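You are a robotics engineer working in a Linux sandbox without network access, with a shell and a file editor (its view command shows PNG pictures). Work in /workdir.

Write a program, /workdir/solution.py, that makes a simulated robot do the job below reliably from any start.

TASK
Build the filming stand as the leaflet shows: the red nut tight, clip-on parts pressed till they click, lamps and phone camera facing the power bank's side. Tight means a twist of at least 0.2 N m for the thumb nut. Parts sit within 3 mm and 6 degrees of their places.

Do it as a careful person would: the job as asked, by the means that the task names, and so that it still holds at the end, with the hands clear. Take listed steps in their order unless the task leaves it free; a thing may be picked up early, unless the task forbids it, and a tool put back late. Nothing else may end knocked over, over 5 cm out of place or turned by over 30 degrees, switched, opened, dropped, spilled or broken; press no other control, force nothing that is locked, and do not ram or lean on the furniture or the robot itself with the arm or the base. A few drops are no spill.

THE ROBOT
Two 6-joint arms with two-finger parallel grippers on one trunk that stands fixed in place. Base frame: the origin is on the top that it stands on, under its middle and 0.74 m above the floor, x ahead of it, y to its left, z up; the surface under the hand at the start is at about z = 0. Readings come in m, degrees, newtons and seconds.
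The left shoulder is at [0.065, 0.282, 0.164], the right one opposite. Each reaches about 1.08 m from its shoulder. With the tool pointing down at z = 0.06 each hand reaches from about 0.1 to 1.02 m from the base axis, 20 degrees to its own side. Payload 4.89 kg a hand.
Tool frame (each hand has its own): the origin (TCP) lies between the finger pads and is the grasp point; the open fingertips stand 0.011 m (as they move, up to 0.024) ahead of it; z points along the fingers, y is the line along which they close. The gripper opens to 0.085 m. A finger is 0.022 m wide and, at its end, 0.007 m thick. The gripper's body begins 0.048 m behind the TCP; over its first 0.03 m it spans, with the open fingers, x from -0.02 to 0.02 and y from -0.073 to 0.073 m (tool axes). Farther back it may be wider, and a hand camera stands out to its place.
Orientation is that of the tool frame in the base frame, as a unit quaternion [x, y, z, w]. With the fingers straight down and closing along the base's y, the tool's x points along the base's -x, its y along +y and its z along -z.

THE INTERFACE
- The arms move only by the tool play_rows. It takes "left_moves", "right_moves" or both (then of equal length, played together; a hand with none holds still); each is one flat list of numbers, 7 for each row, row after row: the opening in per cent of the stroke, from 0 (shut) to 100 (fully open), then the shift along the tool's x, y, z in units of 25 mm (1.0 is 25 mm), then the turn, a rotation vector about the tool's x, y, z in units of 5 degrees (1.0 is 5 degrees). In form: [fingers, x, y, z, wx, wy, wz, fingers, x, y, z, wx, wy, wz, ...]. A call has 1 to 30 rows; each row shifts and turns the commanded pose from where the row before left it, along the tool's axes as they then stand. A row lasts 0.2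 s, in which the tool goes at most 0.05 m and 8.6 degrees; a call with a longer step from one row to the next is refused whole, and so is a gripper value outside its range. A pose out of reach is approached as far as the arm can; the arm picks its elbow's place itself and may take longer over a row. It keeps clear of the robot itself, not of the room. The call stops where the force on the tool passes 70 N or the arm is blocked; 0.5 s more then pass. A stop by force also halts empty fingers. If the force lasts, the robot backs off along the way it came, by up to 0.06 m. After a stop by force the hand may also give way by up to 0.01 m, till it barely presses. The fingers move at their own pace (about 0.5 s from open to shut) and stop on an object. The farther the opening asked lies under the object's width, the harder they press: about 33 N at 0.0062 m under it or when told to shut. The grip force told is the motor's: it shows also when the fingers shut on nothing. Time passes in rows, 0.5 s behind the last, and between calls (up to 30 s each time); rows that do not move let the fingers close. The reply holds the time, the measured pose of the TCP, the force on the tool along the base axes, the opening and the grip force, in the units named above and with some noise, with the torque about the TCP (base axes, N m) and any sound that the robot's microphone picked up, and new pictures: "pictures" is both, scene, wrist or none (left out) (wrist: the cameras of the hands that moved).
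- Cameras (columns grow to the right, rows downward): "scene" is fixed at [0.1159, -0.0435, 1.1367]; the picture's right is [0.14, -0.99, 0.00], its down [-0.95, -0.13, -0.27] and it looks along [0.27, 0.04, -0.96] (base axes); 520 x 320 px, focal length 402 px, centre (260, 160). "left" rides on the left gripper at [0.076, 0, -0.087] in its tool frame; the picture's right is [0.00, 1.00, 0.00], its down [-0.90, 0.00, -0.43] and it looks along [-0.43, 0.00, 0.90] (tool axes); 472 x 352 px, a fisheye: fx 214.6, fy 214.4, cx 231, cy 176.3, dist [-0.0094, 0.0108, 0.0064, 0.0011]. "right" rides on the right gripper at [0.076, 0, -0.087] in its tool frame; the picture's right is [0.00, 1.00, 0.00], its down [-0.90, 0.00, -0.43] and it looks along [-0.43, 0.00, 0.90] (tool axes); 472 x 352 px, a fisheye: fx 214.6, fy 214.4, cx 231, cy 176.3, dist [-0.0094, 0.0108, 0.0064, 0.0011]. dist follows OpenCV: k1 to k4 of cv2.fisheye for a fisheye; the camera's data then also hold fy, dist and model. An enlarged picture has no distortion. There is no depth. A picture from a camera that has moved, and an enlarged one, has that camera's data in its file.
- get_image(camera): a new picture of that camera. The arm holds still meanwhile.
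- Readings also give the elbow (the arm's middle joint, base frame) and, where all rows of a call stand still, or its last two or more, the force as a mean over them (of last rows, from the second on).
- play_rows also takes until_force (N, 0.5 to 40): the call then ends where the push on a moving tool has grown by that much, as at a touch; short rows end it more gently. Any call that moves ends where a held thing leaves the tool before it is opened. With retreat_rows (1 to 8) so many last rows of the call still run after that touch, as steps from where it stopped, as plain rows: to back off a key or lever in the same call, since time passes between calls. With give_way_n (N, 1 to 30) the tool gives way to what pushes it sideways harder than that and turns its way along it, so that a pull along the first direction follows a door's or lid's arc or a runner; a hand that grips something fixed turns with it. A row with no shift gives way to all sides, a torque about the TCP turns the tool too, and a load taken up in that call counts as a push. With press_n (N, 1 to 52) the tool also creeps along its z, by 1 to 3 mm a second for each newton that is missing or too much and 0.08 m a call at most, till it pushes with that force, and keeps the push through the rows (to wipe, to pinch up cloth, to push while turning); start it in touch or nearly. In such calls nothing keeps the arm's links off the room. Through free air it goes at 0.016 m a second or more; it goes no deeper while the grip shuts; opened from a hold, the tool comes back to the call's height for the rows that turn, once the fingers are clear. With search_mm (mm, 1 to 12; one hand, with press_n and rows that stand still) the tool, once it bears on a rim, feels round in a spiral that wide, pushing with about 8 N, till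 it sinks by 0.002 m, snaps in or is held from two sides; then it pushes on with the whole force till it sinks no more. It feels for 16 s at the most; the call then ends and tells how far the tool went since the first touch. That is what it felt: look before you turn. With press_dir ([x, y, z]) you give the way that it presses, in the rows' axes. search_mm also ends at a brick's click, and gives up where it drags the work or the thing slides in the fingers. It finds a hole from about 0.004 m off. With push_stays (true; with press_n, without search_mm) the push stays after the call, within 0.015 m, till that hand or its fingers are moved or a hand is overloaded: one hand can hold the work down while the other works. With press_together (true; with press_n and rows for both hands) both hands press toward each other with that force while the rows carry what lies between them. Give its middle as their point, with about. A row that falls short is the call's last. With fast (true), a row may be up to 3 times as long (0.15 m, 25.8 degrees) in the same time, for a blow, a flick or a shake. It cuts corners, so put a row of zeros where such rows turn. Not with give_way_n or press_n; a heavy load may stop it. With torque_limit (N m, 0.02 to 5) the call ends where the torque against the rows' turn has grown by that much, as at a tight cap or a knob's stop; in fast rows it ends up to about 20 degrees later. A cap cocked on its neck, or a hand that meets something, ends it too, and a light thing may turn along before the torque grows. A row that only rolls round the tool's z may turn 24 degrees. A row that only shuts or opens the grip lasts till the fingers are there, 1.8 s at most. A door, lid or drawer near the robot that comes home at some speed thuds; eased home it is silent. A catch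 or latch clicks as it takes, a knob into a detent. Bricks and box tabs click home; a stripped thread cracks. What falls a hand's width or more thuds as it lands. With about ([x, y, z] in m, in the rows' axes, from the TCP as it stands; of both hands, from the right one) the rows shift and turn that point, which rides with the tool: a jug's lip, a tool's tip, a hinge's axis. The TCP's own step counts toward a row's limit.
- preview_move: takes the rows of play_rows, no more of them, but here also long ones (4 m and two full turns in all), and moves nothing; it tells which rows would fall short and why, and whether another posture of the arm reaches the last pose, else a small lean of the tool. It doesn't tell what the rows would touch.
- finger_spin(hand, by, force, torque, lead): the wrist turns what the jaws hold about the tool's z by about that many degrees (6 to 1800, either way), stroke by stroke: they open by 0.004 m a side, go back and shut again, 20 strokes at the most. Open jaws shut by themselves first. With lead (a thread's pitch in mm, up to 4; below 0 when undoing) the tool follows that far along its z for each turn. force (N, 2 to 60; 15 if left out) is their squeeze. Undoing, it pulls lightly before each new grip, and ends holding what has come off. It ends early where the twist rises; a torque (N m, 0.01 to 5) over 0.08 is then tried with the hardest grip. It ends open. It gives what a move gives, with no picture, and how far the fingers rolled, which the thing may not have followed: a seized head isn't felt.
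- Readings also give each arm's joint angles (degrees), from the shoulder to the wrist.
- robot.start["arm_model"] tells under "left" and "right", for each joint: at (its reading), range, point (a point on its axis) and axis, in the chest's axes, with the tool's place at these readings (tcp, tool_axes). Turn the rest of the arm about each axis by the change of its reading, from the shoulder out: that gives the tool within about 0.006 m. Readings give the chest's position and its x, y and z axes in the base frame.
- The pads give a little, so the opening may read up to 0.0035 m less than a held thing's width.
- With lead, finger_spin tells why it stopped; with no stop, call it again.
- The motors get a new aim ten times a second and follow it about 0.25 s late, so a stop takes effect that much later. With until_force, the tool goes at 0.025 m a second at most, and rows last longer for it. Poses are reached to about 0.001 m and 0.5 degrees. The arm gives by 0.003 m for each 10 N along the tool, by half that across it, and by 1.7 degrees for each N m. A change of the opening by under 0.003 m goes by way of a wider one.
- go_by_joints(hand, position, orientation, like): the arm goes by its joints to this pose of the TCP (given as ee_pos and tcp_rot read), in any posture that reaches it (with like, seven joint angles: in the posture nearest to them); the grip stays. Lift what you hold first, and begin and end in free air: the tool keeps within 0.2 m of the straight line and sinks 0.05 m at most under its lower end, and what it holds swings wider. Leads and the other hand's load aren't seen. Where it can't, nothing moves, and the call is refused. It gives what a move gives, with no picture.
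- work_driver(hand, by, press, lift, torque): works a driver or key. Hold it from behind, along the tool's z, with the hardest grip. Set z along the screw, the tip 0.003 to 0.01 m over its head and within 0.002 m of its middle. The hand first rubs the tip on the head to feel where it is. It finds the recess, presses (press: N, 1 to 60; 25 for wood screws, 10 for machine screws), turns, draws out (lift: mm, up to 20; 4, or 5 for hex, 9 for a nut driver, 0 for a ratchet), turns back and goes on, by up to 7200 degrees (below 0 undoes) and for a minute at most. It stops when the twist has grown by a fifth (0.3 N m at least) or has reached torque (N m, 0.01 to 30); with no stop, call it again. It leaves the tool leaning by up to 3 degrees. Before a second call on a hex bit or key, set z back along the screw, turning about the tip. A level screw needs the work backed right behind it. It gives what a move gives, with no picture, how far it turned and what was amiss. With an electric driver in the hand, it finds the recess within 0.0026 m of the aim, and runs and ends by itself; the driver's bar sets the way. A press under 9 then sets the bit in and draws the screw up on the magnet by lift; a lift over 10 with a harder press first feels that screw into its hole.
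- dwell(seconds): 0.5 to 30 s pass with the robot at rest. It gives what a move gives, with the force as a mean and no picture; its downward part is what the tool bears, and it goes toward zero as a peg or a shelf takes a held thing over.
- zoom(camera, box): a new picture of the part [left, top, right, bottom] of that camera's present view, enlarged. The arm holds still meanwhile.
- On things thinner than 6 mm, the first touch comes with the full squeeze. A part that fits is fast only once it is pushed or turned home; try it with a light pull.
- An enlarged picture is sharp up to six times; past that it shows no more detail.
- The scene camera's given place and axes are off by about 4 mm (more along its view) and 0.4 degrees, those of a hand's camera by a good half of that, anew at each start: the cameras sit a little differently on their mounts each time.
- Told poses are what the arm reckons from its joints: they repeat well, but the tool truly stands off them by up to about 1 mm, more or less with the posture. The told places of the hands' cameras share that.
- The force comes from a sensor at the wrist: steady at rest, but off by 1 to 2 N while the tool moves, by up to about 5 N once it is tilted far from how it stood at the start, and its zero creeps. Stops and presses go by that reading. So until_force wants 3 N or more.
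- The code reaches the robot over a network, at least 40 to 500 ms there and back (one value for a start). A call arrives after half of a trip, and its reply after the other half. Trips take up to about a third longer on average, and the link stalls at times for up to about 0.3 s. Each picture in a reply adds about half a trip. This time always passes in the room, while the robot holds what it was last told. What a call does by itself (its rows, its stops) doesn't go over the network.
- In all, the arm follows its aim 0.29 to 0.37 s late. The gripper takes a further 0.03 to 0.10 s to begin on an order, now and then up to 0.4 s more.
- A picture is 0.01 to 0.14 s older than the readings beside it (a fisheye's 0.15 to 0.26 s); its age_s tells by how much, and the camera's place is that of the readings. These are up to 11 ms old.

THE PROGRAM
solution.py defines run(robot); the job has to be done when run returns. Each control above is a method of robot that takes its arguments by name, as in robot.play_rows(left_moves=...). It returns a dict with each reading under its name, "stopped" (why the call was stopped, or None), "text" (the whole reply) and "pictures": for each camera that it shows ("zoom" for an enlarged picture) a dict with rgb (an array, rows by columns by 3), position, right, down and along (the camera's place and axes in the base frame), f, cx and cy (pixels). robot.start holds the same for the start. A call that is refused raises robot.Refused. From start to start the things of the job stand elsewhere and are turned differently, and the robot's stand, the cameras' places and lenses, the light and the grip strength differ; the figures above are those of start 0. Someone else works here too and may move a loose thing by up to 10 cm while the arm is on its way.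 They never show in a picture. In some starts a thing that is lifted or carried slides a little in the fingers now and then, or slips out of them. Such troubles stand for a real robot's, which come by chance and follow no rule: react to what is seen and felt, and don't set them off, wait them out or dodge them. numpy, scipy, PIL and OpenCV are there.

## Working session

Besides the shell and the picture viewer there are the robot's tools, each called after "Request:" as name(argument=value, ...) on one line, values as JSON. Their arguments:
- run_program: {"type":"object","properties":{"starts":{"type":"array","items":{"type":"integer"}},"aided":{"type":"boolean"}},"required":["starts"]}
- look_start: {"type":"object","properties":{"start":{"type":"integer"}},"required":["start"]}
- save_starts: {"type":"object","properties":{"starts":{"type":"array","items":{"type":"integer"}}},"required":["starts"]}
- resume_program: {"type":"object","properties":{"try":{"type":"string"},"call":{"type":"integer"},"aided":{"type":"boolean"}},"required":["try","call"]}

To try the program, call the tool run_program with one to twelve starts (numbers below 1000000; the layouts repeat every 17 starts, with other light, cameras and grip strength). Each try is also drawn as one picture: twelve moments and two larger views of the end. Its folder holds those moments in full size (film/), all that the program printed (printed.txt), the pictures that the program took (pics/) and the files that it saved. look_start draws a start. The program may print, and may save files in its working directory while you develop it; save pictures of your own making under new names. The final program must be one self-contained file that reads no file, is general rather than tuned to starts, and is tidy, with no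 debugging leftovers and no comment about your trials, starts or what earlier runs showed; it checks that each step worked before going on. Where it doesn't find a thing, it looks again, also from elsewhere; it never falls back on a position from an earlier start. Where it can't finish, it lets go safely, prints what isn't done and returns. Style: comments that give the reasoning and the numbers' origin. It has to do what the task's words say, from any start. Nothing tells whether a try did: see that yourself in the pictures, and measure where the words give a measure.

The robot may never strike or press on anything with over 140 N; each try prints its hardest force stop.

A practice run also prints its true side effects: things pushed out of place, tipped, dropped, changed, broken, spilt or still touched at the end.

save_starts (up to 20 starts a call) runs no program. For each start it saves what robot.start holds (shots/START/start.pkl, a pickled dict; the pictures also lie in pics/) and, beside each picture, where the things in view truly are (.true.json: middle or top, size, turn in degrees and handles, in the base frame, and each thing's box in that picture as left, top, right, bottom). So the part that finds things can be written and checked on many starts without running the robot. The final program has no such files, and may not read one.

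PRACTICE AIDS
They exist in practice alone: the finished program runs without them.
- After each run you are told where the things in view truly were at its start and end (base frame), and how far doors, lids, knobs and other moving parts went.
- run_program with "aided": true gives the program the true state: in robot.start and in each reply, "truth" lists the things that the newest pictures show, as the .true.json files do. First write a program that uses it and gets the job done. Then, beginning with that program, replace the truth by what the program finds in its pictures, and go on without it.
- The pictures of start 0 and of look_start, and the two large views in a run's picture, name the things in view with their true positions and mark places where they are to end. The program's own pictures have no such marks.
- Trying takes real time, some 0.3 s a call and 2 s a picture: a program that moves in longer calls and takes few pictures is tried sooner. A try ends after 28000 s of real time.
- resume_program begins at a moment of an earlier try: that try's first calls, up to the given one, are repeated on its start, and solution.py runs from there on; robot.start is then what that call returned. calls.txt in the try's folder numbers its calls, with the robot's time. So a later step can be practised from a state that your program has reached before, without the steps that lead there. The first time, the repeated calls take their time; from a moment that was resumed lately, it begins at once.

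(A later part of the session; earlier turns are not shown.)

```bash
cd /workdir && ls && ls dev && wc -l dev/p*.py
```

```text
dev
pics
runs
shots
solution.py
start0
build.sh
data.py
dbg.py
explib.py
fake.py
grid.py
lib.py
measure.py
p1_geom.py
p2_shape.py
p3_view.py
p4_kin.py
p5_parts.py
p6_arm.py
p7_eyes.py
p8_find.py
rect.py
truth.py
x_survey.py
   94 dev/p1_geom.py
  159 dev/p2_shape.py
  278 dev/p3_view.py
   77 dev/p4_kin.py
  101 dev/p5_parts.py
  278 dev/p6_arm.py
   78 dev/p7_eyes.py
  121 dev/p8_find.py
 1186 total
```

```bash
cd /workdir/dev && cat p0*.py p1_geom.py p2_shape.py p3_view.py
```

```text
import functools
import itertools

import cv2
import numpy as np
from scipy.optimize import least_squares
from scipy.spatial.distance import cdist
from scipy.spatial.transform import Rotation

MM = 0.001
DEG = np.pi / 180
HANDS = ("left", "right")


class Trouble(Exception):
    """A step did not work out; the text says what was seen or felt."""


# ----------------------------------------------------------------------------
# Poses: 4 x 4 matrices
# ----------------------------------------------------------------------------

def pose(at=(0, 0, 0), turn=(0, 0, 0)):
    """The pose with this origin and this rotation vector."""
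    T = np.eye(4)
    T[:3, :3] = cv2.Rodrigues(np.array(turn, float))[0]
    T[:3, 3] = at
    return T


def flat(x, y, z=0.0, yaw=0.0):
    return pose((x, y, z), (0, 0, yaw))


def inv(T):
    out = np.eye(4)
    out[:3, :3] = T[:3, :3].T
    out[:3, 3] = -T[:3, :3].T @ T[:3, 3]
    return out


def apply(T, points):
    return np.asarray(points, float) @ T[:3, :3].T + T[:3, 3]


def moved(T, by):
    """T shifted along the base axes."""
    return pose(by) @ T


def raised(T, by):
    return moved(T, (0, 0, by))


def turned(T, yaw, about):
    """T turned about the vertical through a point of its own frame."""
    centre = apply(T, about)
    return pose(centre, (0, 0, yaw)) @ pose(-centre) @ T


def turn_of(T):
    return Rotation.from_matrix(T[:3, :3]).as_rotvec()


def yaw_of(T):
    return np.arctan2(T[1, 0], T[0, 0])


def lean_of(T):
    """The angle between a pose's z and the vertical."""
    return np.arccos(np.clip(T[2, 2], -1, 1))


def apart(A, B):
    """Distance and angle between two poses."""
    return np.linalg.norm(A[:3, 3] - B[:3, 3]), np.linalg.norm(turn_of(inv(A) @ B))


def between(A, B, s):
    T = A @ pose(turn=s * turn_of(inv(A) @ B))
    T[:3, 3] = (1 - s) * A[:3, 3] + s * B[:3, 3]
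    return T


def unit(v):
    return v / np.maximum(np.linalg.norm(v, axis=-1, keepdims=True), 1e-12)


def tool_down(at, yaw=0.0, tilt=0.0):
    """A tool pose with the fingers down. At yaw 0 the camera is on the -x side;
    a tilt swings the fingers away from the camera, about the closing line."""
    return pose(at, (0, 0, yaw)) @ pose(turn=(0, np.pi - tilt, 0))


# ----------------------------------------------------------------------------
# Shapes: unions of boxes and upright round solids, given in mm
# ----------------------------------------------------------------------------

def box(x0, x1, y0, y1, z0, z1, tint, bevel=0.6):
    return dict(lo=np.array([x0, y0, z0]) * MM, hi=np.array([x1, y1, z1]) * MM,
                tint=tint, bevel=bevel * MM, radii=None)


def disc(x, y, radius, z0, z1, tint, top=None):
    """A cylinder, or a cone's frustum if the top radius is given."""
    top = radius if top is None else top
    r = min(radius, top)
    solid = box(x - r, x + r, y - r, y + r, z0, z1, tint, 0)
    solid["radii"] = (radius * MM, top * MM)
    return solid


def frame(x, y, outer, inner, z0, z1, tint):
    """Four walls round a rectangular hole; the sizes are half widths."""
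    (ox, oy), (ix, iy) = outer, inner
    return [box(x - ox, x + ox, y - oy, y - iy, z0, z1, tint, 0.3),
            box(x - ox, x + ox, y + iy, y + oy, z0, z1, tint, 0.3),
            box(x - ox, x - ix, y - iy, y + iy, z0, z1, tint, 0.3),
            box(x + ix, x + ox, y - iy, y + iy, z0, z1, tint, 0.3)]


def bore(x, y, radius, z, up=1):
    """The rim of a round hole in a level face that looks up (1) or down (-1)."""
    return np.array([x, y, z]) * MM, radius * MM, up


class Shape:
    """What a thing hides, what it bumps into and which edges it shows."""

    def __init__(self, solids, bores=(), spacing=1.5):
        self.solids, self.bores, self.spacing = solids, bores, spacing * MM
        self.lo = np.array([s["lo"] for s in solids])
        self.hi = np.array([s["hi"] for s in solids])
        self.round = np.array([s["radii"] is not None for s in solids])
        self.mid, self.half = (self.lo + self.hi) / 2, (self.hi - self.lo) / 2
        self.low, self.high = self.lo.min(0), self.hi.max(0)
        self.centre = (self.low + self.high) / 2
        self.reach = np.linalg.norm(self.high - self.centre)
        self.tints = np.array([s["tint"] for s in solids])
        self.sharp = None

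    def distance(self, points):
        """Signed distance of points (own frame) from the surface."""
        d = points[:, None] - self.mid
        q = np.abs(d) - self.half
        if self.round.any():
            ring = np.hypot(d[:, self.round, 0], d[:, self.round, 1]) - self.half[self.round, 0]
            q[:, self.round, 0], q[:, self.round, 1] = ring, -1.0
        return (np.linalg.norm(np.maximum(q, 0), axis=2) + np.minimum(q.max(2), 0)).min(1)

    def first_hit(self, eye, points, shrink=0.25 * MM):
        """For each line from the eye to a point (own frame): the share of it that
        lies before the first solid (inf if it meets none), and that solid."""
        d = (points - eye)[:, None]
        d = np.where(np.abs(d) < 1e-9, 1e-9, d)
        a, b = (self.lo + shrink - eye) / d, (self.hi - shrink - eye) / d
        enter, leave = np.minimum(a, b), np.maximum(a, b)
        if self.round.any():
            o = (eye - self.mid[self.round])[:, :2]
            dd = (d[..., :2] ** 2).sum(2)
            near = -(d[..., :2] * o).sum(2) / dd
            room = near ** 2 - ((o ** 2).sum(1) - (self.half[self.round, 0] - shrink) ** 2) / dd
            span = np.where(room > 0, np.sqrt(np.abs(room)), -1e3)
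            enter[:, self.round, :2] = (near - span)[..., None]
            leave[:, self.round, :2] = (near + span)[..., None]
        enter, leave = enter.max(2), leave.min(2)
        enter = np.where((enter < leave) & (leave > 0), enter, np.inf)
        return enter.min(1), enter.argmin(1)

    def hides(self, eye, points, shrink=0.25 * MM):
        return self.first_hit(eye, points, shrink)[0] < 1

    def _sharp_edges(self):
        """Points on the outward edges, each with its two faces' normals and its bevel."""
        rows = []
        for s in self.solids:
            mid, half = (s["lo"] + s["hi"]) / 2, (s["hi"] - s["lo"]) / 2
            if s["radii"] is None:
                for k, a, b in itertools.product(range(3), (-1, 1), (-1, 1)):
                    along, n1, n2 = np.eye(3)[k], a * np.eye(3)[k - 1], b * np.eye(3)[k - 2]
                    count = int(2 * half[k] / self.spacing)
                    for t in (np.arange(count) - (count - 1) / 2) * self.spacing:
                        rows.append([*(mid + (n1 + n2) * half + t * along), *n1, *n2, s["bevel"]])
            else:
                for radius, up in zip(s["radii"], (-1, 1)):
                    for n in self._circle(radius):
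                        rows.append([*(mid + radius * n + (0, 0, up * half[2])), *n, 0, 0, up, 0])
        rows = np.array(rows)
        # An edge is real where the three quarters round it are empty.
        p, n1, n2 = rows[:, :3], rows[:, 3:6], rows[:, 6:9]
        step = 0.2 * MM
        real = np.all([self.distance(p + step * (a * n1 + b * n2)) > 0
                       for a, b in ((1, 1), (1, -1), (-1, 1))], axis=0)
        rims = [[*(mid + radius * n), *-n, 0, 0, up, 0]
                for mid, radius, up in self.bores for n in self._circle(radius)]
        return np.vstack([rows[real]] + rims)

    def _circle(self, radius):
        angles = np.linspace(0, 2 * np.pi, max(8, int(2 * np.pi * radius / self.spacing)), endpoint=False)
        return np.stack([np.cos(angles), np.sin(angles), 0 * angles], axis=1)

    def edges(self, eye):
        """The edge points seen from the eye (own frame): places, tangents and
        whether each is an outline rather than a crease between two seen faces."""
        if self.sharp is None:
            self.sharp = self._sharp_edges()
        p, n1, n2, bevel = np.split(self.sharp, [3, 6, 9], axis=1)
        sight = unit(eye - p)
        c1, c2 = (sight * n1).sum(1, keepdims=True), (sight * n2).sum(1, keepdims=True)
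        outline = c1 * c2 < 0
        # On a rounded edge the outline lies where the sight line grazes it.
        graze = unit(np.abs(c2) * n1 + np.abs(c1) * n2)
        p = p + bevel * (np.where(outline, graze, unit(n1 + n2)) - n1 - n2)
        probe = self.sharp[:, :3] + 0.1 * MM * (n1 + n2)
        facing = np.maximum(c1, c2)[:, 0] > 0.03
        found = [(p[facing], np.cross(n1, n2)[facing], outline[facing, 0], probe[facing])]
        for s in self.solids:
            if s["radii"] is None:
                continue
            mid = (s["lo"] + s["hi"]) / 2
            (r0, r1), height = s["radii"], s["hi"][2] - s["lo"][2]
            off = eye - (mid[0], mid[1], s["lo"][2])
            cosine = (r0 + (r1 - r0) * off[2] / height) / max(np.hypot(off[0], off[1]), 1e-9)
            count = int(height / self.spacing)
            if abs(cosine) >= 1 or not count:
                continue
            share = ((np.arange(count) + 0.5) / count)[:, None]
            for way in (-1, 1):
                angle = np.arctan2(off[1], off[0]) + way * np.arccos(cosine)
                n = np.array([np.cos(angle), np.sin(angle), 0])
                line = (r1 - r0) * n + (0, 0, height)
                q = eye - off + r0 * n + share * line
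                found.append((q, np.tile(unit(line), (count, 1)), np.ones(count, bool), q + 0.1 * MM * n))
        p, tangent, outline, probe = (np.concatenate(column) for column in zip(*found))
        seen = ~self.hides(eye, probe, shrink=0.0)
        return p[seen], tangent[seen], outline[seen]

    def skin(self, spacing):
        """Points spread over the surface."""
        points = []
        for s in self.solids:
            axes = [np.linspace(a, b, max(2, int((b - a) / spacing) + 2)) for a, b in zip(s["lo"], s["hi"])]
            grid = np.stack(np.meshgrid(*axes), -1).reshape(-1, 3)
            grid = grid[((grid == s["lo"]) | (grid == s["hi"])).any(1)]
            if s["radii"] is not None:
                mid = (s["lo"] + s["hi"])[:2] / 2
                d = grid[:, :2] - mid
                grid[:, :2] = mid + unit(d) * np.abs(d).max(1, keepdims=True)
            points.append(grid)
        points = np.vstack(points)
        return points[self.distance(points) > -0.1 * MM]


# ----------------------------------------------------------------------------
# Pictures, and fitting a shape's edges to them
# ----------------------------------------------------------------------------

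def camera_pose(picture):
    axes = np.array([picture["right"], picture["down"], picture["along"]]).T
    return pose(picture["position"], Rotation.from_matrix(axes).as_rotvec())


class View:
    """One enlarged (hence undistorted) picture with its camera."""

    def __init__(self, picture, camera, mounts, screens=()):
        self.rgb, self.camera, self.mounts = picture["rgb"], camera, mounts
        self.told = camera_pose(picture)
        self.f = picture["f"]
        self.centre = np.array([picture["cx"], picture["cy"]]) - 0.5
        self.size = np.array(self.rgb.shape[1::-1])
        # (shape, pose) pairs of the robot that may stand in the way
        self.screens = list(screens)
        # The gamma lifts the creases of the near-black parts out of the grain.
        self.soft = cv2.GaussianBlur((self.rgb.astype(np.float32) / 255) ** 0.6, (0, 0), 0.8)

    @property
    def T(self):
        return self.told @ self.mounts[self.camera]

    @property
    def eye(self):
        return self.T[:3, 3]

    def project(self, points, T=None):
        local = apply(inv(self.T if T is None else T), points)
        return local[..., :2] / np.maximum(local[..., 2:], 1e-3) * self.f + self.centre

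    def inside(self, pixels, border=2):
        return ((pixels > border) & (pixels < self.size - 1 - border)).all(-1)

    def blocked(self, points, others=()):
        """Which points the robot or the other things hide."""
        return hidden(self.eye, points, self.screens + list(others), 1.0 * MM)

    def ground(self):
        """For every fourth pixel, where its ray meets the table's plane, and
        whether that is a spot of the table which the robot doesn't hide."""
        columns, rows = np.meshgrid(*[np.arange(1.5, n, 4) for n in self.size])
        local = (np.stack([columns, rows], -1).reshape(-1, 2) - self.centre) / self.f
        rays = np.column_stack([local, np.ones(len(local))]) @ self.T[:3, :3].T
        points = self.eye + rays * self.eye[2] / np.maximum(-rays[:, 2:], 0.05)
        free = (points[:, 0] > -0.1) & (points[:, 0] < 0.85) & (abs(points[:, 1]) < 0.63)
        free[free] = ~hidden(self.eye, points[free], self.screens, 4 * MM)
        return points, free.reshape(rows.shape)

    def open_table(self, others):
        """A picture that is 1 where neither the robot nor these things cover the table."""
        points, free = self.ground
        free = free & ~hidden(self.eye, points, others, 4 * MM).reshape(free.shape)
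        return cv2.resize(free.astype(np.float32), tuple(self.size), interpolation=cv2.INTER_NEAREST)

    def tints(self):
        """For each tint, a picture of how surely (0 to 255) a pixel has it.

        Exposure and colour cast change from picture to picture, so colours are
        taken relative to the pale table, the brighter half of what is seen of it."""
        rgb = cv2.GaussianBlur(self.rgb.astype(np.float32), (0, 0), 0.8)
        free = self.ground[1]
        table = rgb[2::4, 2::4][free] if free.mean() > 0.05 else rgb[2::4, 2::4].reshape(-1, 3)
        table = np.median(table[table.min(1) >= np.median(table.min(1))], axis=0)
        level = np.log(rgb / (table + 1) + 0.06)
        red, green, blue = level.transpose(2, 0, 1)
        chroma = (red - blue) + 1j * (2 * green - red - blue)
        strength = np.abs(chroma)
        # Shadows reach down to 0.6 of the table's brightness, the dark parts up to 0.45.
        dim = ramp(level.max(2), -0.45, -0.72)
        tints = {name: ramp(strength, *span) * ramp(np.abs(np.angle(chroma / np.exp(1j * hue * DEG))) / DEG, 2 * wide, wide)
                 for name, (hue, wide, span) in HUES.items()}
        tints["dark"] = dim * ramp(strength, 0.38, 0.22)
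        tints["ink"] = np.maximum(dim, ramp(strength, 0.15, 0.3))
        tints["pale"] = 1 - tints["ink"]
        # Bare metal mirrors the table; only its fine edges give it away.
        slope = np.hypot(*np.gradient(self.soft.mean(2)))
        slope = ramp(slope - cv2.blur(slope, (9, 9)), 0.001, 0.005)
        slope[cv2.dilate(cv2.erode(tints["ink"], np.ones((5, 5))), np.ones((11, 11))) > 0.6] = 0
        tints["metal"] = ramp(cv2.GaussianBlur(slope, (0, 0), 0.005 * self.f / self.eye[2]), 0, 0.2)
        return {name: (255 * value).astype(np.uint8) for name, value in tints.items()}


# Hue (degrees), its spread, and the strengths over which a colour comes to count,
# in the plane of log(R/B) and log(G^2/RB)
HUES = {"red": (-37, 12, (0.35, 0.7)), "orange": (11, 7, (0.7, 0.95)), "wood": (7, 10, (0.22, 0.38)),
        "yellow": (33, 8, (0.35, 0.65)), "green": (95, 20, (0.25, 0.5)), "blue": (188, 15, (0.12, 0.25)),
        "purple": (252, 18, (0.18, 0.36))}


def ramp(value, none, full):
    return np.clip((value - none) / (full - none), 0, 1)


def hidden(eye, points, things, margin):
    """Which points lie behind any of these (shape, pose) pairs, grown by the margin."""
    behind = np.zeros(len(points), bool)
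    sight = unit(points - eye)
    for shape, T in things:
        to = apply(T, shape.centre) - eye
        near = ~behind & (to @ to - (sight @ to) ** 2 < (shape.reach + 2 * margin) ** 2)
        if near.any():
            back = inv(T)
            behind[near] = shape.hides(apply(back, eye), apply(back, points[near]), -margin)
    return behind


def sample(image, pixels):
    """Bilinear values of an image at an array of pixel places."""
    flat_pixels = np.clip(pixels.reshape(-1, 2), -10, 4000).astype(np.float32)
    count = len(flat_pixels)
    padded = np.zeros((count // 512 + 1, 512, 2), np.float32)
    padded.reshape(-1, 2)[:count] = flat_pixels
    values = cv2.remap(image, padded, None, cv2.INTER_LINEAR, borderMode=cv2.BORDER_REPLICATE)
    return values.reshape(-1, *image.shape[2:])[:count].reshape(*pixels.shape[:-1], *image.shape[2:])


class Trace:
    """A shape's visible edge points in one view, and how strong an edge the
    picture shows at each distance across them."""

    def __init__(self, view, shape, T, others, span):
        self.view = view
        local, tangent, outline = shape.edges(apply(inv(T), view.eye))
        points = apply(T, local)
        pixels = view.project(points)
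        along = view.project(points + MM * tangent @ T[:3, :3].T) - pixels
        self.scale = view.f / np.linalg.norm(apply(T, shape.centre) - view.eye)  # pixels per m
        length = np.linalg.norm(along, axis=1) / (self.scale * MM)
        keep = view.inside(pixels) & (length > 0.3)
        self.framed = int(keep.sum())
        keep[keep] = ~view.blocked(points[keep], others)
        self.local, self.points, self.pixels = local[keep], points[keep], pixels[keep]
        self.outline = outline[keep]
        along = unit(along[keep])
        self.normal = along[:, ::-1] * (1, -1)
        # Foreshortened edges and creases say less than outlines seen square on.
        self.weight = np.minimum(length[keep], 1) * np.where(self.outline, 1.0, 0.5)
        self.radius = int(np.clip(span * self.scale, 3, 90)) + 1
        across = np.arange(-self.radius - 1, self.radius + 2)[None, :, None] * self.normal[:, None]
        run = min(2.0, 0.6 * MM * self.scale)
        profile = sum(sample(view.soft, (self.pixels + k * run * along)[:, None] + across)
                      for k in (-1, 0, 1)) / 3
        self.slope = np.linalg.norm(profile[:, 2:] - profile[:, :-2], axis=2) / 2

    def pull(self, motions):
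        """Pixels across each edge for a unit of each motion (6-vectors: shift, turn about the origin)."""
        columns = [self.view.project(self.points + 1e-4 * (m[:3] + np.cross(m[3:], self.points))) - self.pixels
                   for m in motions]
        return np.stack([(c * self.normal).sum(1) / 1e-4 for c in columns], axis=1)

    def merit(self):
        """0 to 1 at each distance: a clear edge counts no more than a fair one, and
        only near the crest of its slope, so that a soft shadow counts little."""
        floor = np.median(self.slope, axis=1, keepdims=True) if self.radius > 8 else 0.0
        crest = cv2.dilate(self.slope, np.ones((1, 5), np.uint8))
        rise = np.maximum(self.slope - floor, 0)
        return rise / (rise + FAIR_EDGE) * (self.slope / (crest + 1e-9)) ** 2

    def nearest(self, width):
        """The distance to the most likely edge about each point, and its merit."""
        s = self.slope
        crest = np.zeros(s.shape, bool)
        crest[:, 1:-1] = (s[:, 1:-1] >= s[:, :-2]) & (s[:, 1:-1] > s[:, 2:])
        offsets = np.arange(-self.radius, self.radius + 1)
        k = np.clip((crest * np.sqrt(s) * np.exp(-0.5 * (offsets / width) ** 2)).argmax(1), 1, len(offsets) - 2)
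        rows = np.arange(len(s))
        a, b, c = s[rows, k - 1], s[rows, k], s[rows, k + 1]
        shift = np.clip(0.5 * (a - c) / np.minimum(a - 2 * b + c, -1e-9), -0.5, 0.5)
        return offsets[k] + shift, crest[rows, k] * b ** 2 / (b ** 2 + FAIR_EDGE ** 2)


# The grain's slope is about 0.004 of full scale a pixel, a faint crease's 0.015.
FAIR_EDGE = 0.012


def freedoms(axes, **spans):
    """Motions along (x, y, z) and about (rx, ry, rz) the axes of a pose, each
    with how far it is searched."""
    motions = []
    for name in spans:
        axis = axes[:3, "xyz".index(name[-1])]
        motions.append([*axis, 0, 0, 0] if len(name) == 1 else [*np.cross(axes[:3, 3], axis), *axis])
    return np.array(motions), np.array(list(spans.values()), float)


def nudge(T, motion, pivot):
    """T after a motion, taken as a true turn about the pivot."""
    shift = motion[:3] + np.cross(motion[3:], pivot)
    return pose(pivot + shift, motion[3:]) @ pose(-pivot) @ T


class Fit:
    """The pose at which a shape's edges lie on those of the pictures.

    The first three freedoms are searched on a grid, then all are refined by
    robust least squares. score is the share of the outline that lies on an
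    edge, seen the share of the shape's edge points that were in plain view."""

    def __init__(self, shape, T, views, free, others=(), searched=3):
        self.shape, self.T, self.views, self.others = shape, T, views, others
        self.motions, self.spans = free
        self.gone = np.zeros(len(self.spans))
        corners = apply(T, list(itertools.product(*zip(shape.low, shape.high))))
        # How far a unit of each motion moves the shape's farthest corner
        self.lever = np.array([np.linalg.norm(m[:3] + np.cross(m[3:], corners), axis=1).max()
                               for m in self.motions])
        self.score = self.seen = 0.0
        self.traces = []
        spans = self.spans[:searched]
        while (spans * self.lever[:searched]).max(initial=0) > 1.2 * MM:
            spans = self._search(spans)
        for width in (1.2, 0.8, 0.5, 0.4):
            self._refine(width * MM)

    def _trace(self, span):
        traces = [Trace(view, self.shape, self.T, self.others, span) for view in self.views]
        self.traces = [t for t in traces if len(t.points) > 5]
        return self.traces

    def _step(self, amounts):
        self.gone += amounts
        self.T = nudge(self.T, amounts @ self.motions, apply(self.T, self.shape.centre))

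    def _search(self, spans):
        count = len(spans)
        lengths = spans * self.lever[:count]
        cell = max(lengths.max() / 7, 0.4 * MM)
        axes = [np.linspace(-s, s, 2 * int(np.ceil(n / cell)) + 1) for s, n in zip(spans, lengths)]
        grid = np.stack(np.meshgrid(*axes), -1).reshape(-1, count)
        total = -0.02 * (((grid + self.gone[:count]) / self.spans[:count]) ** 2).mean(1)
        traces = self._trace(np.linalg.norm(lengths))
        for trace in traces:
            blur = max(0.6 * cell * trace.scale, 0.7)
            merit = cv2.dilate(trace.merit(), np.ones((1, 2 * int(blur * 0.7) + 1), np.uint8))
            merit = cv2.GaussianBlur(merit, (2 * int(2 * blur) + 1, 1), 0.6 * blur)
            rows = np.arange(0, len(merit), len(merit) // 250 + 1)
            at = np.rint(grid @ trace.pull(self.motions[:count])[rows].T).astype(int) + trace.radius
            hits = merit[rows, np.clip(at, 0, 2 * trace.radius)]
            total += hits @ trace.weight[rows] / trace.weight[rows].sum() / len(traces)
        self._step(np.pad(grid[total.argmax()], (0, len(self.spans) - count)))
        return np.minimum(spans, 2.0 * cell / self.lever[:count])

    def _refine(self, width):
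        # The spans serve as a weak prior, which holds what the pictures can't tell.
        stiff = np.diag(1 / self.spans ** 2)
        rows, gaps, weights, widths = [], [], [], []
        for trace in self._trace(3 * width):
            tolerance = max(width * trace.scale, 0.9)
            trace.gap, trace.sure = trace.nearest(tolerance)
            rows.append(trace.pull(self.motions) / trace.scale)
            gaps.append(trace.gap / trace.scale)
            weights.append(trace.sure * trace.weight)
            widths.append(np.full(len(trace.gap), tolerance / trace.scale))
        if not rows:
            self.score = self.seen = 0.0
            return
        J, gap, weight, width = (np.concatenate(c) for c in (rows, gaps, weights, widths))
        step = np.zeros(len(self.spans))
        for _ in range(4):
            # Neighbouring points share their errors, so each counts as good to 3 widths only.
            w = weight / (1 + ((gap - J @ step) / width) ** 2) ** 2 / (3 * width) ** 2
            normal = J.T @ (w[:, None] * J) + stiff
            step = np.linalg.solve(normal, J.T @ (w * gap) - stiff @ self.gone)
        self._step(step)
        self.doubt = np.sqrt(np.diag(np.linalg.inv(normal)))
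        full = np.concatenate([t.weight for t in self.traces])
        self.score = float((weight * np.exp(-0.5 * ((gap - J @ step) / width) ** 2)).sum() / full.sum())
        self.seen = max(len(t.points) / len(self.shape.edges(apply(inv(self.T), t.view.eye))[0])
                        for t in self.traces)

cat: 'p0*.py': No such file or directory
```

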